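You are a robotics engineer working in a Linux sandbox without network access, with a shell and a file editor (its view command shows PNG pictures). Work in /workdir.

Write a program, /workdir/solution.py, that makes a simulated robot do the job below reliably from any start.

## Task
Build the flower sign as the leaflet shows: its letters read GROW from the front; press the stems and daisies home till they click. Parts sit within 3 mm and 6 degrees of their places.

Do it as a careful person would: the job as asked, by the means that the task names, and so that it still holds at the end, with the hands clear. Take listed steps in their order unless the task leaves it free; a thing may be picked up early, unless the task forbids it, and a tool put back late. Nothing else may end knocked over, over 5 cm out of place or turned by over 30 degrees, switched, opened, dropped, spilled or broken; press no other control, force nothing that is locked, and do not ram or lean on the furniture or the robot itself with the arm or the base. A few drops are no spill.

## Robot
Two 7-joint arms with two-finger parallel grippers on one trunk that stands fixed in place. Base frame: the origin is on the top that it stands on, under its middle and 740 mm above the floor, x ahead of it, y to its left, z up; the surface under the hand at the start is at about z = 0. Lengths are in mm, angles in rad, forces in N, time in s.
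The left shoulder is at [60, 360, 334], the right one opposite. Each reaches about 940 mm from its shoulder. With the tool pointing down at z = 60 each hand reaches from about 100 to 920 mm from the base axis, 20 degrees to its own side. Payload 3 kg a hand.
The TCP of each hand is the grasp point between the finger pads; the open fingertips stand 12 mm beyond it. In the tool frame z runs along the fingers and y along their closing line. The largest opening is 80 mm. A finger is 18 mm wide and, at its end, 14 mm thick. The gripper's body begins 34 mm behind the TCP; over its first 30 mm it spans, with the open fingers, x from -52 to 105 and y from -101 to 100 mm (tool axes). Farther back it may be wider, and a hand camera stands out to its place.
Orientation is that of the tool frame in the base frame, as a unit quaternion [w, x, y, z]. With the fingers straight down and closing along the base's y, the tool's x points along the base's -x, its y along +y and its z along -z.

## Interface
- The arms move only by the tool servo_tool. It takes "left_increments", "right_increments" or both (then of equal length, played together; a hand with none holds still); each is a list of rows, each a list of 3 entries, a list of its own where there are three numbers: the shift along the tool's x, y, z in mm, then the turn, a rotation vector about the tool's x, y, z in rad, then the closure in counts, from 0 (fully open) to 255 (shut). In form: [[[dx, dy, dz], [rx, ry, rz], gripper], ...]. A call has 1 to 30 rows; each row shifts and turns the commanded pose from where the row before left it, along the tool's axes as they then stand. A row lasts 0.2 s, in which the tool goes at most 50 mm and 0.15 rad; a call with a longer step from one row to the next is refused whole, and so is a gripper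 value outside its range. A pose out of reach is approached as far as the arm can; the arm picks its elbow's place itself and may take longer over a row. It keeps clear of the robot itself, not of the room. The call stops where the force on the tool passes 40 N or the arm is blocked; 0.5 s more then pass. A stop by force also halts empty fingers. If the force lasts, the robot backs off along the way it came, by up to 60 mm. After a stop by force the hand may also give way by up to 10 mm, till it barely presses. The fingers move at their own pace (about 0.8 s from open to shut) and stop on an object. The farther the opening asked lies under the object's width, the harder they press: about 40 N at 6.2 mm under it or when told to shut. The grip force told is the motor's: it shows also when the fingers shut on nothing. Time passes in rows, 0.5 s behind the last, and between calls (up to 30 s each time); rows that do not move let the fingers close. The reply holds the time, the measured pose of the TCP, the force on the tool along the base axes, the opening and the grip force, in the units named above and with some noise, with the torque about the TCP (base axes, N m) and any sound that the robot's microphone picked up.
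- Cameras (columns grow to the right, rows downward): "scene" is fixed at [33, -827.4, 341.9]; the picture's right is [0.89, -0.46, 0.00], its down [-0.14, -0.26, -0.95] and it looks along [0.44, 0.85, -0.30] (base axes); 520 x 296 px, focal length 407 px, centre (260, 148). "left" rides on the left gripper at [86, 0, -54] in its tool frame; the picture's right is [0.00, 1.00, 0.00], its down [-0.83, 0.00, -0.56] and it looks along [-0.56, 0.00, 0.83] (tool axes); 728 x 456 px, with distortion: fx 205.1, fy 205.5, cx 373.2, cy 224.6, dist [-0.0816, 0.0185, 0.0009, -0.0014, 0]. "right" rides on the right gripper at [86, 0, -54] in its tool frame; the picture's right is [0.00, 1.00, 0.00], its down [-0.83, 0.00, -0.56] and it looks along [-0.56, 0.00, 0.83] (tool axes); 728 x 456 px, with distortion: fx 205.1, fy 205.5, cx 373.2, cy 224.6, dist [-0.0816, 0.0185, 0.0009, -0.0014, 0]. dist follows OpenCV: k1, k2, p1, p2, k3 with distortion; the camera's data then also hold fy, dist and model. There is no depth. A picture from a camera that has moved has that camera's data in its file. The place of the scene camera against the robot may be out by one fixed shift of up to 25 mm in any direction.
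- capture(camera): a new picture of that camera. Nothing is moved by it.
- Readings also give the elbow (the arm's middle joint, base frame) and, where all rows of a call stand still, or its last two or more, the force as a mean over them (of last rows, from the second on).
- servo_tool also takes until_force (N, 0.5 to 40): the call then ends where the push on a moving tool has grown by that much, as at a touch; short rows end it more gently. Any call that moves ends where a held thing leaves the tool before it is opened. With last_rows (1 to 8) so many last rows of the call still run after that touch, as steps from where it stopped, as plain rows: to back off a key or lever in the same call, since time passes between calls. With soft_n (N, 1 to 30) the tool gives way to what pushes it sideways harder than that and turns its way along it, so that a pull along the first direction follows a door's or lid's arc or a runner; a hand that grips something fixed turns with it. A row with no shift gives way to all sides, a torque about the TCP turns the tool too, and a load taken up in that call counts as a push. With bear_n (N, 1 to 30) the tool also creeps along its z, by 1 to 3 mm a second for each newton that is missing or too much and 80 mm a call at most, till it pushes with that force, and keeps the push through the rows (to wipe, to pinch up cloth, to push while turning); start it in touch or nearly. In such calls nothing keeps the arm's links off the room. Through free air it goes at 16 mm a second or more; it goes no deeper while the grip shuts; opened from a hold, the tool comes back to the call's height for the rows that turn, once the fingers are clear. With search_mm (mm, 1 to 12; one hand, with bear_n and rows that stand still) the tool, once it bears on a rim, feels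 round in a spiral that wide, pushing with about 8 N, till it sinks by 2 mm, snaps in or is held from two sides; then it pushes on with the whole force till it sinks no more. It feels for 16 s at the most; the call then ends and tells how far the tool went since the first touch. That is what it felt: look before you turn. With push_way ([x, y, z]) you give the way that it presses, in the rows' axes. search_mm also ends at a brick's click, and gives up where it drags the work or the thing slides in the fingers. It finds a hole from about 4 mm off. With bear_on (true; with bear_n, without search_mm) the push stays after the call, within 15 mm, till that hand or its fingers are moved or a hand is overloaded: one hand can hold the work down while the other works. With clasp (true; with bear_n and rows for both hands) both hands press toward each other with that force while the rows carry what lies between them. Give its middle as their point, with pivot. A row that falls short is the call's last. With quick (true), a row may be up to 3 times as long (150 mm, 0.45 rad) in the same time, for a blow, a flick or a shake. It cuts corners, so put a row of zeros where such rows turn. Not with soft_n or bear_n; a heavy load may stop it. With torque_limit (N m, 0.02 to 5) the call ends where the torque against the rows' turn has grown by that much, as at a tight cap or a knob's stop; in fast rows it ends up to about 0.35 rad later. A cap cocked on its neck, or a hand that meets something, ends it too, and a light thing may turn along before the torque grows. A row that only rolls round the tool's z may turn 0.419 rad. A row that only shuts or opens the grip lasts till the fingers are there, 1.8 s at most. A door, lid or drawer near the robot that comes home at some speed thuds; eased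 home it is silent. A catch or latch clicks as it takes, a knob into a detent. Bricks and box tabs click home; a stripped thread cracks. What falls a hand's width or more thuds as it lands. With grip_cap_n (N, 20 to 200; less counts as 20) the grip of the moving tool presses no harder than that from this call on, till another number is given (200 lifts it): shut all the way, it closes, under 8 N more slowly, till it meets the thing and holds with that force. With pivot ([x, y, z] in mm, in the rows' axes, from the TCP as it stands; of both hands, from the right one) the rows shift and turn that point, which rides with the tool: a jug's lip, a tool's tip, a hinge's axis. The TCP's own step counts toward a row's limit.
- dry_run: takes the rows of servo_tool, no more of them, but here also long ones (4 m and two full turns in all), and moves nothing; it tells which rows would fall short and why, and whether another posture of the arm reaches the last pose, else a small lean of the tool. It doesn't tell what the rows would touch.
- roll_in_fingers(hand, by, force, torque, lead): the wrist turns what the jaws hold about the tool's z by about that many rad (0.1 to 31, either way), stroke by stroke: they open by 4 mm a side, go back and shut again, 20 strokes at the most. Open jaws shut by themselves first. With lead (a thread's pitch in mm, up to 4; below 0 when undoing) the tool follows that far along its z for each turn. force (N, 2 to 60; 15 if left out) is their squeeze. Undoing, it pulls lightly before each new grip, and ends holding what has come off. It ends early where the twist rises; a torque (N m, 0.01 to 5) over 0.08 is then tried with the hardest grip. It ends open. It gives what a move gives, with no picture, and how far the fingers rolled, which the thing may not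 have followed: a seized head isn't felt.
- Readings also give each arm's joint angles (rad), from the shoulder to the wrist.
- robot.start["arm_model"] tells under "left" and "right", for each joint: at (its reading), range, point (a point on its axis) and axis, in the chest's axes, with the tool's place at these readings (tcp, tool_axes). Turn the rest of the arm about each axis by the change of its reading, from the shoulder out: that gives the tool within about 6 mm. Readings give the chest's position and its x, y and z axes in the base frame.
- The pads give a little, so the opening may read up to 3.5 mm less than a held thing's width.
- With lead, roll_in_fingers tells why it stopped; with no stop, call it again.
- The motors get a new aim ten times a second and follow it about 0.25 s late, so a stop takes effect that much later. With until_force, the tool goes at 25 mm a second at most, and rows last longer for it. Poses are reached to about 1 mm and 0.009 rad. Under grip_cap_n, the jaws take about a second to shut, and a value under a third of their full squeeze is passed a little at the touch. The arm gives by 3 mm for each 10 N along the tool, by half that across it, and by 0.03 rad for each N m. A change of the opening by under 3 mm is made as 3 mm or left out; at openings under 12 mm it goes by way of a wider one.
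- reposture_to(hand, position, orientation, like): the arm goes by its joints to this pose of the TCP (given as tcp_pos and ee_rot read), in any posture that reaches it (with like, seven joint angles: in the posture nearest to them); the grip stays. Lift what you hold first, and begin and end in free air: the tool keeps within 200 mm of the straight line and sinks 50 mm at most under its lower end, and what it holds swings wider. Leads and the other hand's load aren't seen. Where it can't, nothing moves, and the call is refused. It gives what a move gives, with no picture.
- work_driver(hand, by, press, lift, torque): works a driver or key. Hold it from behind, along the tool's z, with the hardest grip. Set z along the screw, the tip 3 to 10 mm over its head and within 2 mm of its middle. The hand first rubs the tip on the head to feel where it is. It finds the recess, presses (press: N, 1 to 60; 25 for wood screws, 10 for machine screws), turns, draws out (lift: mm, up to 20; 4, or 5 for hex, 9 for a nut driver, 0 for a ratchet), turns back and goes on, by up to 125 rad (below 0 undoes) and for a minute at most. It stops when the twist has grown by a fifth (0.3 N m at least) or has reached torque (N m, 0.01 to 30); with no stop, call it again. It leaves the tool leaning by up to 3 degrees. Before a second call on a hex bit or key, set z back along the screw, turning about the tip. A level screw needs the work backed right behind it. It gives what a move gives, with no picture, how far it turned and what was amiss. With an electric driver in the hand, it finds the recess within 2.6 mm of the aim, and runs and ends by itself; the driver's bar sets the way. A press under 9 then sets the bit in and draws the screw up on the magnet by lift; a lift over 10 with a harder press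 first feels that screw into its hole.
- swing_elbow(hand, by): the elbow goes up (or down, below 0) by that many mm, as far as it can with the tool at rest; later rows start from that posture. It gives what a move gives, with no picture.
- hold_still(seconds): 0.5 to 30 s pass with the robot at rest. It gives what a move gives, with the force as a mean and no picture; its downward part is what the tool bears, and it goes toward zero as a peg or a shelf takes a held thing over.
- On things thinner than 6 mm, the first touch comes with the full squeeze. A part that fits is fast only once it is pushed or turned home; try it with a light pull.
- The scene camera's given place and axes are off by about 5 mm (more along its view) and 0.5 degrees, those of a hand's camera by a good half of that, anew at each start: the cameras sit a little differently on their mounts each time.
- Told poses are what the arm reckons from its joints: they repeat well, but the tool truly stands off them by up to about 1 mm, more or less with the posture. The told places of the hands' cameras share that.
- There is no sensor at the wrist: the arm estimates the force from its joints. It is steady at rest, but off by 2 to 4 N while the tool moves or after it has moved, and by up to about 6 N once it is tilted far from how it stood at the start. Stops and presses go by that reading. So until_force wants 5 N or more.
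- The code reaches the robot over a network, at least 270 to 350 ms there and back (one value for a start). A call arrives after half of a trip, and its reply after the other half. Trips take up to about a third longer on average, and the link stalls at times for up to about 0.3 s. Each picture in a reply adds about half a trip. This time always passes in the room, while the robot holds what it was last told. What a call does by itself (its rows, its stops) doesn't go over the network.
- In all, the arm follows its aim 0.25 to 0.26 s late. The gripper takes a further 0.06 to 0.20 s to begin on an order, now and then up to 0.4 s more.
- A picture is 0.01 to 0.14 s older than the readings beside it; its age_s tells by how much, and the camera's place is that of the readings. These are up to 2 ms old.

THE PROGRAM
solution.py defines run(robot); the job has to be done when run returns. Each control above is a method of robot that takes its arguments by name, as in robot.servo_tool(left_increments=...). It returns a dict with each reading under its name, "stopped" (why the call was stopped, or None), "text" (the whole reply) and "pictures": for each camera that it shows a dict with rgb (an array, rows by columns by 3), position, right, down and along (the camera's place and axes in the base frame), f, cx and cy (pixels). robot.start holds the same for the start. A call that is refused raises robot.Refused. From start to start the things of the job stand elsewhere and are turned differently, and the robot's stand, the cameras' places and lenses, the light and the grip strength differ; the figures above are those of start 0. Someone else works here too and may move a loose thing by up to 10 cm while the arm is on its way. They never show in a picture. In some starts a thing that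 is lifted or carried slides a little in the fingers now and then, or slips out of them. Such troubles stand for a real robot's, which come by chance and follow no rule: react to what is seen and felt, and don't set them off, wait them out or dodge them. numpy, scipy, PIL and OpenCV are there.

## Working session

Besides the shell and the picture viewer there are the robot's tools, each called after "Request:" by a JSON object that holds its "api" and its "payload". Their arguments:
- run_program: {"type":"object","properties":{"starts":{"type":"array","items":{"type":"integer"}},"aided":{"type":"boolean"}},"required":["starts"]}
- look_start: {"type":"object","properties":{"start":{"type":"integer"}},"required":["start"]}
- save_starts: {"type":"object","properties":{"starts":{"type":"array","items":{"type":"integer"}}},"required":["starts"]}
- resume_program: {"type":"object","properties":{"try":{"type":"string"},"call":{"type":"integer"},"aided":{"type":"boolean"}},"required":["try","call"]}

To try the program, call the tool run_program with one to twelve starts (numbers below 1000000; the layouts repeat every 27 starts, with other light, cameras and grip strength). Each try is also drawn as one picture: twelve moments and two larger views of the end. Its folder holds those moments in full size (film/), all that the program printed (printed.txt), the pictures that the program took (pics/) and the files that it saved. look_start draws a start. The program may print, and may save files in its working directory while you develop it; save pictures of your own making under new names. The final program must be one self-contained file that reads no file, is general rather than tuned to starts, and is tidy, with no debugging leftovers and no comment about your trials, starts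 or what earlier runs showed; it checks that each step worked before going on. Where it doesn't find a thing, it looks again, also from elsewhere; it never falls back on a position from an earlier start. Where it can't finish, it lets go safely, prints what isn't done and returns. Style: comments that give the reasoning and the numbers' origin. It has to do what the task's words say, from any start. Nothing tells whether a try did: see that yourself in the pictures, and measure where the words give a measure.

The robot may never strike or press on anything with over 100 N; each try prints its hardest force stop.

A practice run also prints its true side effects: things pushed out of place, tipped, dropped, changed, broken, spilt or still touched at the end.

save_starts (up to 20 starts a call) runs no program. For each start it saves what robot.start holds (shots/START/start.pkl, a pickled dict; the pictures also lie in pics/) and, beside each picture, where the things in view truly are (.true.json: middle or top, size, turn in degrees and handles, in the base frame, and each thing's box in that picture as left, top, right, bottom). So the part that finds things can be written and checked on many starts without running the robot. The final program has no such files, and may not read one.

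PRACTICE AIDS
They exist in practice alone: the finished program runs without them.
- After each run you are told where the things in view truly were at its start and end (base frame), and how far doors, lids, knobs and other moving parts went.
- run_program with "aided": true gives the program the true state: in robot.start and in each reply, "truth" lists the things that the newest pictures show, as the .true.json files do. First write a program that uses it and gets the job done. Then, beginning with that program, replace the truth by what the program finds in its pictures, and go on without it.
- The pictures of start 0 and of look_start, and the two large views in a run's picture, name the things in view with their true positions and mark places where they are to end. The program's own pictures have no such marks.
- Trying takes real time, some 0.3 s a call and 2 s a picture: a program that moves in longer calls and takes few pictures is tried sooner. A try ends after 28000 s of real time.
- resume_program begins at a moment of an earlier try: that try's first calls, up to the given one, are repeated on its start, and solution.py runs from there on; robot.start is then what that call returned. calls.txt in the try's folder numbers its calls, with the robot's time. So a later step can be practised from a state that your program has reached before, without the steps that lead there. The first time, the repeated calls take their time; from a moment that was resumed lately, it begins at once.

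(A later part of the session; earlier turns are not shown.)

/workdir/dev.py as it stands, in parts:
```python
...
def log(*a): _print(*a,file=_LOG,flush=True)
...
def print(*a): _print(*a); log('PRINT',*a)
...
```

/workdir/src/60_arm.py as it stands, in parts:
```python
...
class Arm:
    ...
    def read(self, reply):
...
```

```bash
cd /workdir; for s in 94 100 103 104 106 86 89 93 95 90 82 88; do echo "== $s"; grep -E '^(DIP|PRESS|=== PUT|=== DONE|PRINT)' runs/028_start$s/log.txt | awk '/^=== PUT/{if(n!="")printf "%s:%d ",n,c; n=$3 $4; c=0} /^DIP/{c++} END{printf "%s:%d\n",n,c}'; tail -1 runs/028_start$s/log.txt; done
```

```text
== 94
Gseat:40 Gseat:11 Rseat:1 Oseat:1 Wseat:34 longstem:1 shortstem:16 potfor:1 potfor:1 whitedaisy:40 whitedaisy:1 purpledaisy:40 purpledaisy:40 purpledaisy:0 purpledaisy:40 purpledaisy:1
END real 4451 cpu 103 clock 2239 calls 1302 pics 121
== 100
Gseat:28 Rseat:11 Oseat:8 Wseat:9 longstem:1 shortstem:40 shortstem:40 shortstem:40 shortstem:40 shortstem:18 shortstem:40 shortstem:40 shortstem:40 shortstem:40 shortstem:9 shortstem:40 shortstem:18 potfor:0 potfor:1 potfor:1 whitedaisy:20 purpledaisy:9
END real 5758 cpu 119 clock 3642 calls 2144 pics 167
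== 103
Gseat:40 Gseat:40 G('spot',:40 G('spot',:39 Gseat:1 Rseat:7 Oseat:1 Wseat:1 longstem:40 longstem:40 longstem:3 longstem:40 longstem:4 shortstem:0 shortstem:40 shortstem:40 shortstem:40 shortstem:34 shortstem:0 shortstem:40 shortstem:1 shortstem:40 shortstem:40
END real 6063 cpu 137 clock 4021 calls 2374 pics 168
== 104
Gseat:1 Wseat:1 Rseat:1 Oseat:1 longstem:1 shortstem:36 potfor:1 potfor:0 potfor:1 whitedaisy:40 whitedaisy:40 whitedaisy:0 whitedaisy:40 whitedaisy:40 whitedaisy:0
END real 4727 cpu 197 clock 2847 calls 1481 pics 193
== 106
R('spot',:0 Rseat:1 G('spot',:6 Gseat:40 Gseat:34 Oseat:6 Wseat:1 longstem:1 shortstem:2 potfor:1 potfor:1 whitedaisy:1 purpledaisy:0 purpledaisy:11
END real 2485 cpu 116 clock 1378 calls 784 pics 103
== 86
Wseat:5 Gseat:2 Oseat:1 Rseat:18 shortstem:1 longstem:1 potfor:1 potfor:1 purpledaisy:1 whitedaisy:40 whitedaisy:1
END real 2157 cpu 109 clock 1134 calls 628 pics 97
== 89
Rseat:2 Gseat:1 Oseat:1 Wseat:13 longstem:1 shortstem:8 shortstem:0 shortstem:11 shortstem:36 potfor:1 potfor:1 whitedaisy:40 whitedaisy:40 whitedaisy:0 whitedaisy:0 whitedaisy:8 purpledaisy:4
END real 3499 cpu 184 clock 2092 calls 1137 pics 129
== 93
Rseat:1 Gseat:6 Oseat:1 Wseat:1 longstem:3 shortstem:2 potfor:1 potfor:1 whitedaisy:40 whitedaisy:40 whitedaisy:0 whitedaisy:3 purpledaisy:0 purpledaisy:0 purpledaisy:0 purpledaisy:3
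END real 2882 cpu 137 clock 1577 calls 852 pics 114
== 95
Wseat:1 Oseat:1 Rseat:1 Gseat:1 shortstem:3 longstem:3 potfor:0 potfor:0 potfor:0 potfor:0 potfor:1 potfor:1 purpledaisy:1 whitedaisy:16
END real 1889 cpu 128 clock 998 calls 508 pics 92
== 90
G('spot',:3 Gseat:1 Rseat:1 Oseat:1 Wseat:15 longstem:1 shortstem:1 potfor:0 potfor:0 potfor:0 potfor:1 potfor:1 whitedaisy:30 purpledaisy:1
END real 2225 cpu 115 clock 1232 calls 663 pics 101
== 82
Wseat:1 Oseat:12 Rseat:17 Gseat:1 shortstem:1 longstem:1 potfor:1 potfor:1 purpledaisy:1 whitedaisy:4
END real 1862 cpu 108 clock 1010 calls 556 pics 88
== 88
Wseat:1 Oseat:1 Rseat:1 Gseat:1 shortstem:16 longstem:2 potfor:1 potfor:1 purpledaisy:1
END real 1972 cpu 228 clock 1215 calls 570 pics 92
```

```bash
cd /workdir; cat src/60_arm.py; cat src/40_kit.py
```

```text
# --------------------------------------------------------------------------------------------
# One arm: its readings and its moves.
# --------------------------------------------------------------------------------------------

class Arm:
    def __init__(self, robot, side):
        self.robot, self.side = robot, side
        self.closure = 0
        self.part = None  # what the fingers hold
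        self.hold = self.gripped = None  # its pose in the tool frame: now, and when it came to rest there
        self.way_out = None  # while it is down at work: the opening and the hover pose with which it came
        self.clicked = False  # whether a click was heard since the part was taken
        self.read(robot.start)
        picture = robot.start["pictures"][side]
        axes = np.column_stack([picture["right"], picture["down"], picture["along"]])
        self.mount = inv(self.pose) @ shift(*picture["position"]) @ turn(Rotation.from_matrix(axes).as_rotvec())
        self.camera_error = np.eye(4)  # from where the camera is told to sit to where it sits
        self.cast = np.array([0.08, -0.06])  # the chroma of grey in its pictures

    def read(self, reply):
        w, x, y, z = reply[self.side + "_ee_rot"]
        self.pose = shift(*reply[self.side + "_tcp_pos"]) @ turn(Rotation.from_quat([x, y, z, w]).as_rotvec())
        self.posture = np.array(reply[self.side + "_joint angles"], float)
        self.opening = reply[self.side + "_grip_width"]
        self.clicked |= any(sound in str(reply.get("heard")) for sound in ("snap", "click"))
        if self.part is not None and (self.opening < 3 or "left the tool" in str(reply["stopped"])):
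            part = self.give_up_part()
            part.lose()
            raise Trouble(f"the {part.name} slipped out of the fingers")
        return reply

    def give_up_part(self):
        part, self.part = self.part, None
        part.pose = self.pose @ self.hold
        return part

    def boxes(self):
        load = [] if self.part is None else [self.hold @ self.part.solids]
        return np.concatenate([hand_boxes(self.opening)] + load)

    def rows(self, poses, step=40.0):
        """Rows for straight moves through the poses, from where the tool is measured to be."""
        rows, here = [], self.pose
        for pose in poses:
            distance, angle = apart(here, pose)
            count = int(max(distance / step, angle / 0.12)) + 1
            for part in 1 / np.arange(count, 0, -1):
                there = between(here, pose, part)
                change = inv(here) @ there
                rows.append([change[:3, 3].tolist(), turn_vector(change).tolist(), self.closure])
                here = there
        return rows

    def still(self, count):
        return [[[0.0] * 3, [0.0] * 3, self.closure]] * count

    def play(self, rows, **options):
        for first in range(0, len(rows), 30):
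            reply = self.read(self.robot.servo_tool(**{self.side + "_increments": rows[first:first + 30]}, **options))
            if reply["stopped"]:
                break
        return reply

    def move(self, *poses, step=40.0, **options):
        return self.play(self.rows(poses, step), **options)

    def glide(self, *poses):
        """Straight moves near things that should touch nothing."""
        stopped = self.move(*poses, step=20, until_force=12)["stopped"]
        distance, angle = apart(self.pose, poses[-1])
        if stopped or distance > 3 or angle > 0.04:
            raise Trouble(f"the {self.side} hand ended {distance:.0f} mm from its aim ({stopped or 'with no stop'})")

    def can_move(self, *poses):
        rows = self.rows(poses, 15.0)
        reply = self.robot.dry_run(**{self.side + "_increments": rows if len(rows) <= 30 else self.rows(poses)})
        return not any("fall short" in key for key in reply)

    def grip(self, opening):
        closure = int(round(255 * (1 - min(opening, 80) / 80)))
        if closure != self.closure:
            self.closure = closure
            self.play(self.still(1))

    def back_out(self):
        """Goes up, slowly at first, and over to where it came from; empty fingers open before that."""
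        if self.way_out is not None:
            opening, hover = self.way_out
            if self.part is None:
                self.grip(opening)
            rise = hover[2, 3] - self.pose[2, 3]
            self.move(*[shift(z=up) @ self.pose for up in (4, 12, 24) if up < rise], shift(z=rise) @ self.pose,
                      shift(*hover[:3, 3] - self.pose[:3, 3]) @ self.pose, step=25)
            self.way_out = None

    def reposture(self, posture, halvings=3):
        """Goes straight in the joints. A leg that the robot refuses is halved, and at last servoed.

        Returns whether the arm kept to the planned postures, as the servo places the elbow itself.
        """
        pose = tool_pose(self.side, posture)
        x, y, z, w = Rotation.from_matrix(pose[:3, :3]).as_quat()
        try:
            reply = self.read(self.robot.reposture_to(hand=self.side, position=pose[:3, 3].tolist(),
                                                      orientation=[w, x, y, z], like=posture.tolist()))
        except self.robot.Refused as refusal:
            if halvings:
                return all(self.reposture(stop, halvings - 1) for stop in ((self.posture + posture) / 2, posture))
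            if not self.can_move(pose):
                raise Trouble(f"the {self.side} arm's move was refused: {refusal}")
            reply = self.move(pose, step=20)
        if reply["stopped"]:
            raise Trouble(f"the {self.side} arm was stopped on its way: {reply['stopped']}")
        return np.abs(self.posture - posture).max() < 0.25


# --------------------------------------------------------------------------------------------
# The kit, measured from calibrated pictures. Every frame has z up and its origin at the bottom
# middle (of a letter's body, not its tenons). On plinth and letters x runs the way GROW reads.
# --------------------------------------------------------------------------------------------

PLINTH_TOP = 28.0
STEM_FOOT = 13.0  # height of the floor of a stem's hole
STEM_RADIUS, TIP_RADIUS, TIP_LENGTH = 4.0, 3.0, 8.0
TENON = 11.0
LETTER_HEIGHT, LETTER_DEPTH = 75.0, 18.0
POT_HEIGHT = 28.0
HOLDER_TOP, HOLDER_PLATE = 21.0, 8.0  # the heights at which letters and stems stand in their holders

# A grasp: the tool's pose in the part's frame, the part's width there, and how awkward it is.
Grasp = namedtuple("Grasp", "pose width cost")


def grasps_at(point, width, leans, cost=0.0, spin=0.0, short=0.0):
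    """Grasps from above that close along y and lean by so many degrees, the camera's side up.

    Where a part lies on the table the TCP stops short of the point, for the fingertips' sake.
    """
    return [Grasp(shift(*point) @ turn(spin * Z) @ turn(np.radians(lean) * Y) @ DOWN @ shift(z=-short), width, cost)
            for lean in leans]


def grasps_lying(point, width, depth, spins_of_hand=(0.0,)):
    """Grasps for a part that lies on its side, with the point that deep over what it lies on.

    The fingers come square to it or tilted, and their corners (12 mm on, 10 aside) keep 2 mm clear.
    Those that lean toward the part's top are best for standing it up again.
    """
    grasps = []
    for tilt, way, spin in itertools.product((-45, -35, -20, 0, 20, 40), (1, -1), spins_of_hand):
        short = 12 + 10 * np.tan(np.radians(abs(tilt))) - (depth - 2) / np.cos(np.radians(tilt))
        grasps += grasps_at(point, width, [way * (90 + tilt)], 1.2 + tilt / 90 + 0.4 * (way < 0), spin, max(short, 0))
    return grasps


class Thing:
    """Something on the table, with the boxes that hold it and its pose once that is known.

    Its twins are turns that change its looks only in the details; its rests are the ways it can
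    stand or lie, each free to be shifted and turned on the table.
    """

    def __init__(self, name, solids, shape, twins=spins(1)):
        self.name, self.solids, self.shape, self.twins = name, solids, shape, twins
        self.rests = [np.eye(4)]
        self.pose = None
        self.last_pose = None  # while it is lost from sight

    def middle(self):
        return apply(self.last_pose if self.pose is None else self.pose, self.shape.middle)

    def lose(self):
        if self.pose is not None:
            self.last_pose, self.pose = self.pose, None

    def tipped(self, *turns):
        """Rests on the table after these turns, each given in degrees."""
        poses = [turn(np.radians(degrees)) for degrees in turns]
        return [shift(z=-apply(pose, self.shape.triangles)[..., 2].min()) @ pose for pose in poses]


class Part(Thing):
    """A thing to fit. Its seat is its place in the plinth's frame; spins leave it looking the same."""

    def __init__(self, name, kind, solids, shape, seat, grasps, spin_count, entry):
        super().__init__(name, solids, shape)
        self.kind, self.seat, self.grasps, self.spins = kind, seat, grasps, spins(spin_count)
        self.odd_grasps = []  # more grasps, for when it has fallen over
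        self.lays = []  # ways to lay it on the table from which it can be stood up
        self.entry = entry  # how far over its seat the part first meets what it goes into or onto
        self.stem = None  # the stem that it goes onto
        self.clicks = kind in ("stem", "daisy")
        self.fitted = False
        self.inspected = False  # whether it was seen from near and from two sides since it was found

    def is_upright(self):
        return self.pose[2, 2] > np.cos(0.15)

    def levelled(self, pose):
        """A round part that is tipped, spun so that its y axis is level for the fingers."""
        if self.kind == "letter" or abs(pose[2, 2]) > np.cos(0.15):
            return pose
        return pose @ turn(np.arctan2(pose[2, 1], pose[2, 0]) * Z)


# For each letter: its middle on the plinth, its half width, its colour, its tenons' middles and
# half length, and its strokes.
RING = bend(9, 55, 0, 90) + bend(-9, 55, 90, 180) + bend(-9, 20, 180, 270) + bend(9, 20, 270, 360)
LETTERS = {
    "G": (-108.0, 29.0, "green", [0], 10, [[(29, 51, 13, 51)] + RING + [(29, 42, 13, 42)], [(0, 27, 0, 42), (14, 27, 14, 42)]]),
    "R": (-40.5, 27.5, "pink", [-19.5, 19.5], 6,
          [[(-27.5, 0, -12, 0), (-27.5, 75, -12, 75)], [(27.5, 0, 10, 0), (15, 31, -3, 31)],
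           [(-13, 75, -13, 59)] + bend(7.5, 55, 90, 0) + bend(7.5, 47, 0, -90) + [(-13, 27, -13, 43)]]),
    "O": (28.0, 29.0, "yellow", [0], 10, [RING + RING[:1]]),
    "W": (103.0, 37.5, "blue", [-17, 17], 6,
          [np.array(sections) * [way, 1, way, 1] for way in (1, -1)
           for sections in ([(25, 0, 9, 0), (37.5, 75, 22, 75)], [(25, 0, 9, 0), (8.5, 52, -8.5, 52)])])}


def letter(name):
    x, half_width, colour, tenons, half_tenon, strokes = LETTERS[name]
    symmetric = name in "OW"
    # The pads lie on its faces at the top or at a shoulder, or else on its narrow sides, which
    # lets the hand lean the other way and takes a letter that lies flat.
    top, shoulder = (46, (29, 0, 65)) if name == "W" else (66, (19, 0, 60))
    facings, grasps = np.array([0] if symmetric else [0, np.pi]), []
    for spin in facings:
        grasps += grasps_at((0, 0, top), LETTER_DEPTH, (0, 12, -12, 24, -24, 35, -35, 45, 55), 0.0, spin)
        grasps += grasps_at(apply(turn(spin * Z), shoulder), LETTER_DEPTH, (0, 15, 30, 45, 60, 75, 90), 0.4, spin)
        grasps += grasps_at(apply(turn((spin + np.pi) * Z), shoulder), LETTER_DEPTH, (0, -15, -30, -45), 0.4, spin)
        if name != "W":
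            grasps += grasps_at((0, 0, 50), 2 * half_width, (0, 15, -15, 30, -30, 45, 55), 0.8, spin + np.pi / 2)
    shape = Shape(*[stroke(sections, colour) for sections in strokes],
                  *[block(t - half_tenon, t + half_tenon, -4.5, 4.5, -TENON, 0, "wood") for t in tenons], angular=True)
    solids = boxes((-half_width, half_width, -9, 9, -TENON, LETTER_HEIGHT))
    part = Part(name, "letter", solids, shape, shift(x, 0, PLINTH_TOP), grasps, 2 if symmetric else 1, TENON)
    part.twins = spins(1 if symmetric else 2)
    part.lays = part.tipped(90 * X, -90 * X)
    part.rests = [shift(z=HOLDER_TOP)] + part.lays + part.tipped(90 * Y, -90 * Y, 180 * X)
    for z in {"R": (6, 42, 56), "W": (12, 27, 42, 54)}.get(name, (20, 32, 44, 56)):  # where both sides bear on the pads
        width = 53 + z / 3 if name == "W" else 2 * half_width
        part.odd_grasps += grasps_lying((0, 0, z), width, LETTER_DEPTH / 2, facings + np.pi / 2)
    return part


def stem(name, x, length):
    # 20 mm under the top the pads are on the green part, and the palm is 14 mm over the tip.
    grasps = grasps_at((0, 0, length - 20), 2 * STEM_RADIUS, range(-30, 61, 15))
    neck = length - TIP_LENGTH
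    shape = Shape(lathe([(STEM_RADIUS, 0), (STEM_RADIUS, neck), (TIP_RADIUS, neck), (TIP_RADIUS, length)],
                        "leaf", "leaf", "leaf", "wood", "wood", sides=16))
    part = Part(name, "stem", boxes((-4, 4, -4, 4, 0, length)), shape, shift(x, 0, STEM_FOOT), grasps, 24,
                PLINTH_TOP - STEM_FOOT)
    part.length = length
    part.lays = part.tipped(90 * X)
    part.rests = [shift(z=HOLDER_PLATE)] + part.lays
    for z in np.linspace(length - 20, 20, 4):
        part.odd_grasps += grasps_lying((0, 0, z), 2 * STEM_RADIUS, STEM_RADIUS)
    return part


def pot(name, on):
    # Only a hand that leans well over gets past the stem on the way down.
    grasps = grasps_at((0, 0, 25), 35.0, (-30, -15, 0, 15, 30)) + grasps_at((0, 0, 24), 35.0, (38, 45, 52, 60, 68, 76), short=6)
    shape = Shape(lathe([(11.5, 0), (15.3, 19), (17.2, 19), (17.5, POT_HEIGHT), (15, POT_HEIGHT), (5, POT_HEIGHT)],
                        "clay", "clay", "clay", "clay", "clay", "dark", "dark"))
    part = Part(name, "pot", boxes((-17, 17, -17, 17, 0, POT_HEIGHT)), shape, shift(on.seat[0, 3], 0, PLINTH_TOP), grasps,
                48, STEM_FOOT + on.length - PLINTH_TOP)
    part.stem, part.lays = on, part.tipped(78 * X)
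    part.rests += part.lays + part.tipped(180 * X)
    part.odd_grasps = grasps_lying((0, 0, 23), 35.0, 12) + grasps_at((0, 0, 14), 35.0, (128, 140, 180, -150), 1.5, short=6)
    return part


def daisy(colour, on):
    grasps = grasps_at((0, 0, 15), 46.0, (0,)) + grasps_at((0, 0, 17), 46.0, (-24, -15, 15, 30, 45, 52))
    petal = lathe([(1.8, 4), (3.9, 10), (4.9, 15), (3.8, 19.9), (0.9, 23.4)], colour, sides=8)
    petal = moved(shift(z=14.1) @ np.diag([1, 1, 0.9, 1]) @ turn(np.pi / 2 * Y), petal)
    shape = Shape(lathe([(6.3, 0), (6.3, 11)], "leaf", sides=12), lathe([(6.1, 16.6), (4.9, 17.8), (2.4, 18.6)], "amber", sides=16),
                  *[moved(spin, petal) for spin in spins(10)])
    part = Part(colour + " daisy", "daisy", boxes((-22, 22, -22, 22, 0, 18.5)), shape,
                on.seat @ shift(z=on.length - TIP_LENGTH), grasps, 40, TIP_LENGTH)
    part.stem, part.twins = on, spins(30)[:3]
    part.rests += part.tipped(38 * X, 180 * X)
    # One that lies on its face is taken by its cup, and let go on its rim so that it tips back onto the cup.
    part.lays = [shift(z=up) @ lay for up in (0, 12, 24) for lay in part.tipped(38 * X, 55 * X, 70 * X)]
    part.odd_grasps = grasps_at((0, 0, 15), 46.0, (-60, -45, -30, 60, 75, 90), 1.0, short=4)
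    for lean in (130, 145, 160, 180, -160, -148):
        part.odd_grasps += grasps_at((0, 0, 3), 12.6, [lean], 1.5, short=12 + (10 * abs(np.sin(np.radians(lean))) - 6) / -np.cos(np.radians(lean)))
    return part


def plinth():
    top = PLINTH_TOP
    slots = [block(x + t - half - 0.5, x + t + half + 0.5, -4.85, 4.85, top, top + 0.02, "dark")
             for x, _, _, tenons, half, _ in LETTERS.values() for t in tenons]
    holes = [moved(shift(x), lathe([(4.3, top), (4.3, top + 0.02)], "dark", sides=16)) for x in (-175, 175)]
    span = (-205, 205, -45, 45, 0, top)
    return Thing("plinth", boxes(span), Shape(block(*span, "wood"), *slots, *holes, angular=True), spins(2))


def letter_holder():
    """A board with two grooves for the tenons."""
    span = (-90, 90, -55, 55, 0, HOLDER_TOP)
    grooves = [block(-88, 88, y - 5.3, y + 5.3, HOLDER_TOP, HOLDER_TOP + 0.02, "dark") for y in (-35, 35)]
    return Thing("letter holder", boxes(span), Shape(block(*span, "wood"), *grooves, angular=True))


def flower_holder():
    """A plate with a bar that has holes for the stems, and two pegs."""
    spans = [(-75, 75, -55, 25, 0, HOLDER_PLATE), (-75, 75, 25, 55, 0, 28),
             (-44.5, -39.5, -30.5, -25.5, 8, 28), (39.5, 44.5, -30.5, -25.5, 8, 28)]
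    return Thing("flower holder", boxes(*spans), Shape(*[block(*span, "wood") for span in spans], angular=True), spins(2))


def leaflet():
    """Its board rises at 60 degrees to 265 mm; its stand is 40 mm deep behind that."""
    board = shift(y=-97) @ turn(np.radians(60) * X)
    solids = np.concatenate([board @ boxes((-210, 210, 0, 306, -30, 0)), boxes((-210, 210, 56, 97, 0, 265))])
    return Thing("leaflet", solids, Shape(moved(board, block(-210, 210, 0, 306, -2, 0, "white"))))


class Kit:
    def __init__(self):
        self.plinth, self.leaflet = plinth(), leaflet()
        self.letter_holder, self.flower_holder = letter_holder(), flower_holder()
        self.letters = [letter(name) for name in LETTERS]
        self.stems = [stem("long stem", -175.0, 133.0), stem("short stem", 175.0, 98.0)]
        self.pots = [pot("pot for the long stem", self.stems[0]), pot("pot for the short stem", self.stems[1])]
        self.daisies = [daisy("white", self.stems[0]), daisy("purple", self.stems[1])]
        self.steps = [self.letters, self.stems, self.pots, self.daisies]  # in the leaflet's order
        self.parts = sum(self.steps, [])
        self.things = [self.plinth, self.letter_holder, self.flower_holder, self.leaflet] + self.parts

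    @functools.cache
    def sign_with(self, parts):
        """The plinth and these parts in it as one shape."""
        borne = [moved(part.seat, body) for part in parts for body in part.shape.lofts]
        return Shape(*self.plinth.shape.lofts, *borne, angular=True)

    def solids(self, but=()):
        return [thing.pose @ thing.solids for thing in self.things if thing.pose is not None and thing not in but]
```

```bash
cd /workdir; grep -E '^(DIP|PRESS|=== PUT|=== DONE|PRINT|   hold|   here)' runs/028_start103/log.txt | head -110 | cut -c1-150
```

```text
=== PUT G seat
   hold G True m [0.48 0.54] foot moved [ 0.   0.1 -0.2] pitch 0.4 err [0.4 1.  1.5] tilt 0.5/1 dyaw 0.3
   here plinth m 0.74 [0.03 0.03 0.74 0.02 0.06 0.01]
   hold G True m [0.47 0.56] foot moved [ 2.3  0.4 -1.9] pitch 3.0 err [0.1 1.5 3.1] tilt 2.7/1 dyaw 0.4
   here plinth m 0.73 [-0.    0.    0.8   0.    0.03 -0.  ]
DIP G x -0.24 y -0.03 z 12.8 of 11.0 stop 
DIP G x 0.43 y 0.19 z 12.7 of 11.0 stop 
DIP G x -0.05 y -0.81 z 12.7 of 11.0 stop 
DIP G x -0.57 y 1.18 z 12.9 of 11.0 stop 
DIP G x -0.76 y -0.46 z 12.9 of 11.0 stop 
DIP G x 0.05 y -0.53 z 12.8 of 11.0 stop 
DIP G x 0.83 y 1.11 z 12.5 of 11.0 stop 
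DIP G x 1.14 y -0.11 z 12.2 of 11.0 stop 
   hold G True m [0.56 0.56] foot moved [-0. -0.  0.] pitch -0.0 err [0.6 2.3 3.5] tilt 0.1/2 dyaw 0.5
   here plinth m 0.73 [-0.01 -0.    0.88  0.    0.03 -0.  ]
DIP G x -0.94 y 0.45 z 12.8 of 11.0 stop 
DIP G x 0.16 y 0.51 z 12.8 of 11.0 stop 
DIP G x 0.95 y -0.63 z 12.4 of 11.0 stop 
DIP G x -1.03 y -1.04 z 12.8 of 11.0 stop 
DIP G x -0.14 y -1.64 z 12.8 of 11.0 stop 
DIP G x 0.10 y 1.13 z 12.7 of 11.0 stop 
DIP G x -1.93 y -0.37 z 12.8 of 11.0 stop 
DIP G x -0.28 y -0.83 z 12.8 of 11.0 stop 
   hold G True m [0.56 0.56] foot moved [-0. -0. -0.] pitch -0.0 err [1.1 2.2 2.6] tilt 0.4/2 dyaw 0.5
   here plinth m 0.72 [ 0.   -0.01  0.84 -0.    0.04  0.  ]
DIP G x 1.74 y 0.22 z 11.3 of 11.0 stop 
DIP G x 1.25 y -0.58 z 12.3 of 11.0 stop 
DIP G x -0.38 y -2.15 z 13.3 of 11.0 stop 
DIP G x -1.46 y -0.31 z 12.8 of 11.0 stop 
DIP G x 1.15 y -0.70 z 12.2 of 11.0 stop 
DIP G x -2.59 y 0.38 z 12.6 of 11.0 stop 
DIP G x 0.49 y -2.31 z 13.6 of 11.0 stop 
DIP G x -1.91 y 0.97 z 12.9 of 11.0 stop 
   hold G True m [0.57 0.57] foot moved [ 0. -0. -0.] pitch 0.0 err [-0.   1.6  2.8] tilt 0.5/2 dyaw 0.1
   here plinth m 0.72 [ 0.01 -0.    0.83 -0.01  0.03  0.  ]
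DIP G x -0.62 y 0.72 z 13.0 of 11.0 stop 
DIP G x 0.91 y -1.86 z 13.4 of 11.0 stop 
DIP G x 0.64 y 0.16 z 12.6 of 11.0 stop 
DIP G x -0.58 y 2.45 z 13.4 of 11.0 stop 
DIP G x 1.57 y 0.21 z 11.8 of 11.0 stop 
DIP G x 0.09 y 1.45 z 13.0 of 11.0 stop 
DIP G x 1.35 y 0.66 z 12.0 of 11.0 stop 
DIP G x -2.06 y 1.12 z 13.0 of 11.0 stop 
   hold G True m [0.57 0.57] foot moved [ 0.1 -0.1 -0. ] pitch 0.1 err [1.  1.2 2.8] tilt 0.3/2 dyaw -0.4
   here plinth m 0.73 [-0.04 -0.01  0.83 -0.01  0.04  0.  ]
DIP G x 0.79 y -0.88 z 12.8 of 11.0 stop 
DIP G x 1.28 y 1.20 z 12.6 of 11.0 stop 
DIP G x -1.37 y 1.61 z 12.7 of 11.0 stop 
DIP G x -2.15 y -1.31 z 13.0 of 11.0 stop 
DIP G x -0.62 y 0.10 z 13.1 of 11.0 stop 
DIP G x 0.88 y 1.62 z 12.7 of 11.0 stop 
DIP G x 1.93 y -0.64 z 12.3 of 11.0 stop 
DIP G x -2.07 y -1.34 z 13.0 of 11.0 stop 
PRINT Setback: the G did not go in
=== PUT G seat
   hold G True m [0.54 0.54] foot moved [-0.1 -0.   0.1] pitch -0.1 err [0.3 1.9 2.2] tilt 0.2/2 dyaw -0.5
   here plinth m 0.74 [0.05 0.04 0.46 0.01 0.01 0.01]
   hold G True m [0.57 0.56] foot moved [ 0.  -0.1 -0. ] pitch -0.0 err [1.  2.1 2.5] tilt 0.2/2 dyaw -0.5
   here plinth m 0.73 [-0.02 -0.03  0.83 -0.    0.03  0.  ]
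DIP G x 0.50 y 0.22 z 12.6 of 11.0 stop 
DIP G x -0.93 y -1.21 z 12.7 of 11.0 stop 
DIP G x -1.23 y -0.87 z 12.5 of 11.0 stop 
DIP G x -1.03 y -0.48 z 12.6 of 11.0 stop 
DIP G x 0.21 y -0.26 z 12.7 of 11.0 stop 
DIP G x -1.44 y 0.31 z 12.7 of 11.0 stop 
DIP G x -0.55 y 0.63 z 12.7 of 11.0 stop 
DIP G x -0.74 y 0.04 z 12.6 of 11.0 stop 
   hold G True m [0.57 0.56] foot moved [-0.3 -0.1  0. ] pitch -0.2 err [0.3 1.6 2.6] tilt 0.3/2 dyaw 0.3
   here plinth m 0.72 [ 0.01  0.01  0.82 -0.01  0.02  0.  ]
DIP G x 0.89 y -0.51 z 11.8 of 11.0 stop 
DIP G x 0.58 y 1.19 z 12.5 of 11.0 stop 
DIP G x -0.27 y -1.00 z 12.7 of 11.0 stop 
DIP G x -0.07 y 0.19 z 12.7 of 11.0 stop 
DIP G x 0.72 y 0.51 z 12.1 of 11.0 stop 
DIP G x 0.89 y -0.91 z 12.3 of 11.0 stop 
DIP G x -0.92 y 0.98 z 12.6 of 11.0 stop 
DIP G x 1.53 y 0.21 z 11.5 of 11.0 stop 
   hold G True m [0.56 0.56] foot moved [-0.1 -0.1  0. ] pitch -0.1 err [1.1 2.2 2.9] tilt 0.1/2 dyaw -0.2
   here plinth m 0.73 [-0.01 -0.02  0.79  0.    0.02  0.  ]
DIP G x -0.34 y 0.53 z 12.6 of 11.0 stop 
DIP G x -0.01 y -1.86 z 12.6 of 11.0 stop 
DIP G x -0.70 y 1.01 z 12.6 of 11.0 stop 
DIP G x 0.07 y -0.27 z 12.7 of 11.0 stop 
DIP G x -0.10 y 0.83 z 12.8 of 11.0 stop 
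DIP G x 0.14 y 2.12 z 13.1 of 11.0 stop 
DIP G x 0.07 y -0.57 z 12.3 of 11.0 stop 
DIP G x 2.00 y -0.14 z 11.2 of 11.0 stop 
   hold G True m [0.57 0.57] foot moved [-0.2 -0.1  0.1] pitch -0.1 err [0.  2.2 2.7] tilt 0.4/2 dyaw -0.0
   here plinth m 0.73 [ 0.01  0.02  0.94 -0.    0.04  0.  ]
DIP G x 0.62 y 0.84 z 11.6 of 11.0 stop 
DIP G x -0.46 y -0.89 z 12.4 of 11.0 stop 
DIP G x 0.36 y -2.27 z 12.8 of 11.0 stop 
DIP G x 1.17 y 0.44 z 11.3 of 11.0 stop 
DIP G x 0.93 y -0.54 z 11.9 of 11.0 stop 
DIP G x 0.79 y -0.31 z 11.7 of 11.0 stop 
DIP G x 1.50 y 0.76 z 11.2 of 11.0 stop 
DIP G x 0.63 y -0.71 z 12.1 of 11.0 stop 
   hold G True m [0.57 0.57] foot moved [-0.3 -0.1  0.1] pitch -0.2 err [0.3 1.3 2.8] tilt 0.4/2 dyaw -0.1
   here plinth m 0.73 [-0.03 -0.02  0.63 -0.01  0.03 -0.01]
DIP G x -2.33 y -0.05 z 12.9 of 11.0 stop 
DIP G x 1.41 y -2.12 z 13.2 of 11.0 stop 
DIP G x -1.44 y 1.10 z 12.7 of 11.0 stop 
DIP G x -1.01 y 1.56 z 12.7 of 11.0 stop 
DIP G x 1.35 y 1.19 z 12.0 of 11.0 stop 
DIP G x 2.22 y -0.39 z 11.0 of 11.0 stop 
DIP G x 1.07 y -0.50 z 12.3 of 11.0 stop 
DIP G x 0.08 y -1.03 z 12.8 of 11.0 stop 
PRINT Setback: the G did not go in
=== PUT G ('spot', 'plinth', array([28.,  0., 28.]))
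   hold G True m [0.56 0.57] foot moved [-0.3 -0.1  0. ] pitch -0.2 err [0.3 2.2 3.3] tilt 0.1/2 dyaw 0.4
```

```bash
cd /workdir; cat > t48.py <<'E'
import re,sys,glob
for d in sorted(glob.glob('runs/%s_start*'%sys.argv[1])):
    L=open(d+'/log.txt').read().split('\n')
    cur=None; take=''
    def flush():
        if cur and cur['dips']:
            D=cur['dips']; last=D[-1]
            import numpy as np
            z=np.array([x[2] for x in D])
            print(d[-8:].replace('start','').strip('_t'),cur['name'][:14].ljust(14),cur['take'].ljust(7),'n',len(D),'last %5.2f %5.2f %5.1f %s'%last,'rim %.1f/%.0f'%(np.median(z[:-1]) if len(D)>1 else 0,cur['entry']),'|',' '.join(cur['press'])[:60],'|',cur['hold'][:70])
    for l in L:
        if l.startswith('=== TAKE'): take=l.split(' cost')[0].split()[-1]
        if l.startswith('=== PUT'):
            flush(); cur=dict(name=l[8:],dips=[],press=[],take=take,hold='')
        m=re.match(r'DIP .* x (\S+) y (\S+) z (\S+) of (\S+) (\w+)',l)
        if m: cur['dips'].append((float(m[1]),float(m[2]),float(m[3]),m[5])); cur['entry']=float(m[4])
        if l.startswith('PRESS'): cur['press'].append(l[6:].strip()[:22])
        if l.startswith('   hold') and cur and not cur['dips']: cur['hold']=re.sub(r' +',' ',l.split('foot moved')[1])
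    flush()
E
python3 t48.py 028 | grep -E ' (G|R|O|W) '
```

```text
100 G seat         r12     n 28 last  1.57  0.31   7.2 free rim 13.2/11 | 10 z 2.5 20 z 1.9 |  [-0. -0. 0.] pitch -0.0 err [-0.6 -1. 2.3] tilt 0.2/2 dyaw -0.2
100 R seat         r-35    n 11 last  1.00 -0.32   5.1 free rim 11.5/11 | 10 z 1.0 |  [ 0.1 -0.1 -0.5] pitch 0.2 err [ 0. -1.2 0.6] tilt 0.6/1 dyaw 0.7
100 O seat         l12     n 8 last  1.26  0.11   5.7 free rim 12.1/11 | 10 z 2.2 20 z 1.6 |  [0.1 0. 0.1] pitch 0.0 err [0.2 2.3 2.4] tilt 0.2/0 dyaw 179.7
100 W seat         l0      n 9 last  0.92  0.35   5.1 free rim 10.8/11 | 10 z 0.0 |  [ 0.5 -0. -0.2] pitch 0.5 err [0.6 1.1 1.3] tilt 0.2/1 dyaw 179.7
103 G seat         l0      n 40 last -2.07 -1.34  13.0 stop rim 12.8/11 |  |  [ 2.3 0.4 -1.9] pitch 3.0 err [0.1 1.5 3.1] tilt 2.7/1 dyaw 0.4
103 G seat         l0      n 40 last  0.08 -1.03  12.8 stop rim 12.6/11 |  |  [ 0. -0.1 -0. ] pitch -0.0 err [1. 2.1 2.5] tilt 0.2/2 dyaw -0.5
103 G ('spot', 'pl l0      n 40 last  1.42 -2.31  13.2 stop rim 12.9/11 |  |  [-0.3 -0.1 -0.1] pitch -0.2 err [0.7 1.3 2.7] tilt 0.1/2 dyaw 0.4
103 G ('spot', 'pl l0      n 39 last  2.13 -0.33   6.7 free rim 13.0/11 | 10 z 2.5 20 z 2.1 |  [-0.3 -0.1 -0.1] pitch -0.3 err [0.9 2.1 2.5] tilt 0.3/2 dyaw 0.5
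103 G seat         l0      n 1 last  1.27 -0.32   5.0 free rim 0.0/11 | 10 z 1.3 |  [-0.1 0.1 -0. ] pitch -0.1 err [ 0.6 -1.1 2.8] tilt 0.4/2 dyaw 0.0
103 R seat         l0      n 7 last -0.81  0.14   5.7 free rim 11.7/11 | 10 z 1.0 |  [ 0.2 0. -0.2] pitch 0.3 err [ 0.3 -1.5 1.2] tilt 0.3/0 dyaw 0.2
103 O seat         r24     n 1 last  0.40 -0.21   5.2 free rim 0.0/11 | 10 z 1.9 |  [ 1.3 0. -1.3] pitch 0.7 err [-0.2 -0.6 2.3] tilt 0.8/1 dyaw -180.0
103 W seat         r0      n 1 last  0.10  0.15   4.7 free rim 0.0/11 | 10 z 0.6 |  [ 0.1 -0.1 -0.2] pitch -0.1 err [0.3 1.1 1.3] tilt 0.3/1 dyaw -179.6
104 G seat         r0      n 1 last  1.18 -0.52   5.2 free rim 0.0/11 | 10 z 2.1 20 z 2.1 |  [ 0. 0. -0.1] pitch -0.0 err [-0.1 1.8 1.7] tilt 0.1/1 dyaw -0.3
104 W seat         l0      n 1 last -0.20  0.23   4.8 free rim 0.0/11 | 10 z 0.8 |  [-0. -0.1 -0.3] pitch 0.3 err [-0. 0.7 1.4] tilt 0.1/1 dyaw 179.7
104 R seat         r0      n 1 last  0.05 -0.07   4.5 free rim 0.0/11 | 10 z 0.7 |  [ 0.1 0.2 -0. ] pitch -0.0 err [-0.1 0.1 1.1] tilt 0.2/1 dyaw -0.2
104 O seat         r12     n 1 last  0.22 -0.38   4.3 free rim 0.0/11 | 10 z 3.1 20 z 3.1 |  [-0.2 -0. -0.1] pitch -0.1 err [ 0. -1. 2.8] tilt 0.2/1 dyaw -0.0
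106 R seat         rw0     n 1 last -0.23 -0.23   4.3 free rim 0.0/11 | 10 z 0.3 |  [-0.4 0.1 -0.7] pitch 0.4 err [-0.1 0.2 0.6] tilt 0.3/1 dyaw -0.0
106 G ('spot', 'pl l-35    n 6 last  1.51  0.48   4.9 free rim 11.3/11 | 10 z 0.2 |  [ 0.2 -0.1 -0.2] pitch 0.1 err [-0.6 -2.3 0.5] tilt 0.3/1 dyaw -0.3
106 G seat         l75@    n 40 last -1.17  0.91  11.9 stop rim 11.8/11 |  |  [ 0.4 -0. 0.1] pitch 0.3 err [-0.1 0.8 1.1] tilt 0.2/2 dyaw -0.0
106 G seat         l75@    n 34 last -2.04  0.47   4.8 free rim 11.8/11 | 10 z 1.1 |  [ 0.5 -0. 0.3] pitch 0.4 err [-0.6 0.8 1.4] tilt 0.1/2 dyaw 0.3
106 O seat         l35     n 6 last -1.22  0.35   5.8 free rim 12.1/11 | 10 z 1.3 |  [-0.2 -0. -0.5] pitch -0.1 err [ 0.9 -0.2 1.1] tilt 0.5/1 dyaw 179.9
106 W seat         l12     n 1 last  0.79 -0.20   4.3 free rim 0.0/11 | 10 z 0.8 |  [-0. -0. -0.3] pitch -0.0 err [0.2 0.1 1.5] tilt 0.3/0 dyaw -179.9
82 W seat         l-30@   n 1 last  0.71 -0.07   5.7 free rim 0.0/11 | 10 z 0.0 |  [ 0. 0.2 -0.4] pitch 0.0 err [0.5 0.2 0.8] tilt 0.2/0 dyaw -0.5
82 O seat         l-35    n 12 last  1.08  0.59   5.0 free rim 11.4/11 | 10 z 0.5 |  [-0. -0.1 -0. ] pitch 0.0 err [-0. -1.9 0.4] tilt 0.1/1 dyaw -0.4
82 R seat         l0      n 17 last  1.67  0.96   6.2 free rim 11.8/11 | 10 z 0.8 |  [-0.2 0. -0.2] pitch -0.1 err [0.7 1.2 0.7] tilt 0.3/1 dyaw 0.2
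82 G seat         l0      n 1 last  1.22  0.55   5.0 free rim 0.0/11 | 10 z 0.9 |  [-0.1 0.2 -0.2] pitch -0.2 err [ 0.6 -1.1 1.1] tilt 0.3/1 dyaw -0.4
86 W seat         l0      n 5 last  0.65  0.11   5.0 free rim 10.8/11 | 10 z 0.7 |  [-0.3 -0.1 -0.2] pitch -0.1 err [0.4 0.7 1.3] tilt 0.1/0 dyaw 180.0
86 G seat         r0      n 2 last  1.59  0.35   5.2 free rim 12.1/11 | 10 z 1.1 |  [ 0.1 -0.2 -0.2] pitch -0.1 err [-0.5 0.4 1. ] tilt 0.3/1 dyaw -0.1
86 O seat         r-12    n 1 last  0.58  0.14   4.7 free rim 0.0/11 | 10 z 1.2 |  [ 1.2 0.1 -0.3] pitch 0.4 err [-0.3 0.6 1.1] tilt 0.3/1 dyaw 180.0
86 R seat         r0      n 18 last -1.21 -0.05   5.2 free rim 11.0/11 | 10 z 0.4 |  [ 0.1 0. -0.1] pitch 0.1 err [-0.2 0.7 0.9] tilt 0.1/1 dyaw -0.2
88 W seat         l30@    n 1 last -0.27  0.23   5.8 free rim 0.0/11 | 10 z 0.9 |  [ 0.2 -0.1 -0.1] pitch 0.2 err [-0.3 -0.5 1.4] tilt 0.0/1 dyaw 179.9
88 O seat         l45     n 1 last -1.69 -0.20   5.5 free rim 0.0/11 | 10 z 0.8 |  [ 0.3 -0. 0.1] pitch 0.1 err [-0.3 -0.7 1.2] tilt 0.1/2 dyaw 179.8
88 R seat         l60@    n 1 last -0.57 -0.37   4.3 free rim 0.0/11 | 10 z 2.7 20 z 2.7 |  [0.1 0. 0.1] pitch 0.2 err [ 0.7 -0.6 3.1] tilt 0.3/0 dyaw -0.3
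88 G seat         l0      n 1 last -0.66 -0.12   5.2 free rim 0.0/11 | 10 z 0.9 |  [-0.8 -0. -0.2] pitch 0.3 err [ 0.2 -0.6 1.2] tilt 0.4/0 dyaw -0.1
89 R seat         lw15    n 2 last -0.14 -0.19   5.3 free rim 10.8/11 | 10 z 1.8 |  [-0. 0. -0.] pitch 0.0 err [ 0.2 -1.2 2.4] tilt 0.2/1 dyaw 0.7
89 G seat         l15@    n 1 last  0.37 -0.07   4.8 free rim 0.0/11 | 10 z 1.4 |  [ 0.4 -0. -0.2] pitch 0.2 err [ 0.4 -0.6 1.5] tilt 0.3/1 dyaw -0.2
89 O seat         l30@    n 1 last  0.38  0.10   4.2 free rim 0.0/11 | 10 z 1.1 |  [ 0.3 0. -0.4] pitch 0.4 err [ 0.8 -0.1 2.2] tilt 0.2/2 dyaw -0.4
89 W seat         l0      n 13 last -1.71  0.43   5.2 free rim 11.1/11 | 10 z 0.0 |  [ 0.9 -0. -0.3] pitch 0.8 err [-0.5 -0.6 0.6] tilt 0.4/0 dyaw 179.8
90 G ('spot', 'pl r0      n 3 last  1.05 -0.03   5.4 free rim 12.4/11 | 10 z 1.3 |  [-0.2 0. -0.2] pitch -0.1 err [-1.3 -1. 0.9] tilt 0.3/2 dyaw 0.4
90 G seat         rw0     n 1 last  0.62  0.04   4.4 free rim 0.0/11 | 10 z 0.6 |  [ 0.1 -0.1 -0.1] pitch 0.2 err [-0.5 -1.2 0.6] tilt 0.1/1 dyaw 0.3
90 R seat         l60@    n 1 last  0.06 -0.10   5.0 free rim 0.0/11 | 10 z 0.6 |  [ 0.7 -0. 0.2] pitch 0.5 err [1.1 0. 1.2] tilt 0.1/1 dyaw -0.1
90 O seat         r-12    n 1 last -0.63 -0.48   4.2 free rim 0.0/11 | 10 z -0.1 |  [-0.2 -0. -0.1] pitch -0.0 err [-1.5 -0.9 0.6] tilt 0.4/1 dyaw -179.5
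90 W seat         l12     n 15 last  1.33  0.07   5.8 free rim 11.7/11 | 10 z 0.4 |  [-0.1 -0. -0.1] pitch -0.1 err [-0.2 0.1 1. ] tilt 0.4/0 dyaw -179.8
93 R seat         l12     n 1 last  0.06  0.24   5.3 free rim 0.0/11 | 10 z 0.6 |  [-0.4 -0.1 -0.2] pitch -0.2 err [ 0.3 -0.4 0. ] tilt 0.1/1 dyaw 0.6
93 G seat         l45     n 6 last -1.83 -0.03   4.9 free rim 12.0/11 | 10 z 1.0 |  [-0.1 0. -0.4] pitch -0.0 err [0.1 1.8 0.9] tilt 0.0/1 dyaw -0.4
93 O seat         l24     n 1 last -1.38  0.10   5.4 free rim 0.0/11 | 10 z 0.9 |  [-0.8 0. -0.8] pitch -0.1 err [ 0.5 -1.5 1.2] tilt 0.4/1 dyaw 180.0
93 W seat         l24     n 1 last -0.27 -0.43   6.0 free rim 0.0/11 | 10 z 0.9 |  [ 0.2 -0. -0.2] pitch 0.4 err [ 0.3 -1.1 0.5] tilt 0.3/1 dyaw 179.6
94 G seat         l0      n 40 last -0.64  2.62  13.0 stop rim 12.5/11 |  |  [-0. 0. 0.] pitch -0.0 err [-0.4 -2. 1.8] tilt 0.6/2 dyaw -0.5
94 G seat         l0      n 11 last  1.73  0.33   6.1 free rim 12.4/11 | 10 z 2.2 20 z 2.1 |  [ 0.2 0. -0. ] pitch 0.1 err [-0. -2.1 2.7] tilt 0.2/2 dyaw -0.1
94 R seat         l0      n 1 last -0.52  0.35   5.2 free rim 0.0/11 | 10 z 0.7 |  [ 0.2 0.1 -0.2] pitch 0.3 err [0.1 0.9 1.1] tilt 0.4/0 dyaw -0.1
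94 O seat         l0      n 1 last -0.63  0.28   4.9 free rim 0.0/11 | 10 z 1.8 |  [-0.7 0.4 -1.6] pitch -0.4 err [-0.1 0.7 1.8] tilt 0.3/2 dyaw 179.9
94 W seat         l0      n 34 last  1.22 -0.20   4.1 free rim 10.6/11 | 10 z 0.4 |  [ 0.4 -0. -0.2] pitch 0.7 err [0.7 0.2 1.4] tilt 0.3/0 dyaw -0.1
95 W seat         r0@     n 1 last  0.34  0.11   5.1 free rim 0.0/11 | 10 z 0.7 |  [-0.5 -0.2 -0.1] pitch -0.1 err [-0.5 0. 0.6] tilt 0.1/0 dyaw 179.9
95 O seat         r-12    n 1 last -0.17  0.13   4.7 free rim 0.0/11 | 10 z 0.5 |  [ 1.2 0.2 -0.3] pitch 0.4 err [1.7 0.3 0.8] tilt 0.1/1 dyaw 180.0
95 R seat         r0      n 1 last -1.06  0.18   5.4 free rim 0.0/11 | 10 z 0.5 |  [-0. -0. -0.1] pitch -0.0 err [-1.6 0.1 0.6] tilt 0.3/1 dyaw -0.4
95 G seat         r0      n 1 last  0.72  0.55   5.1 free rim 0.0/11 | 10 z 0.7 |  [-0.1 0.1 -0.2] pitch -0.2 err [0.9 0.7 0.8] tilt 0.2/1 dyaw -0.0
```

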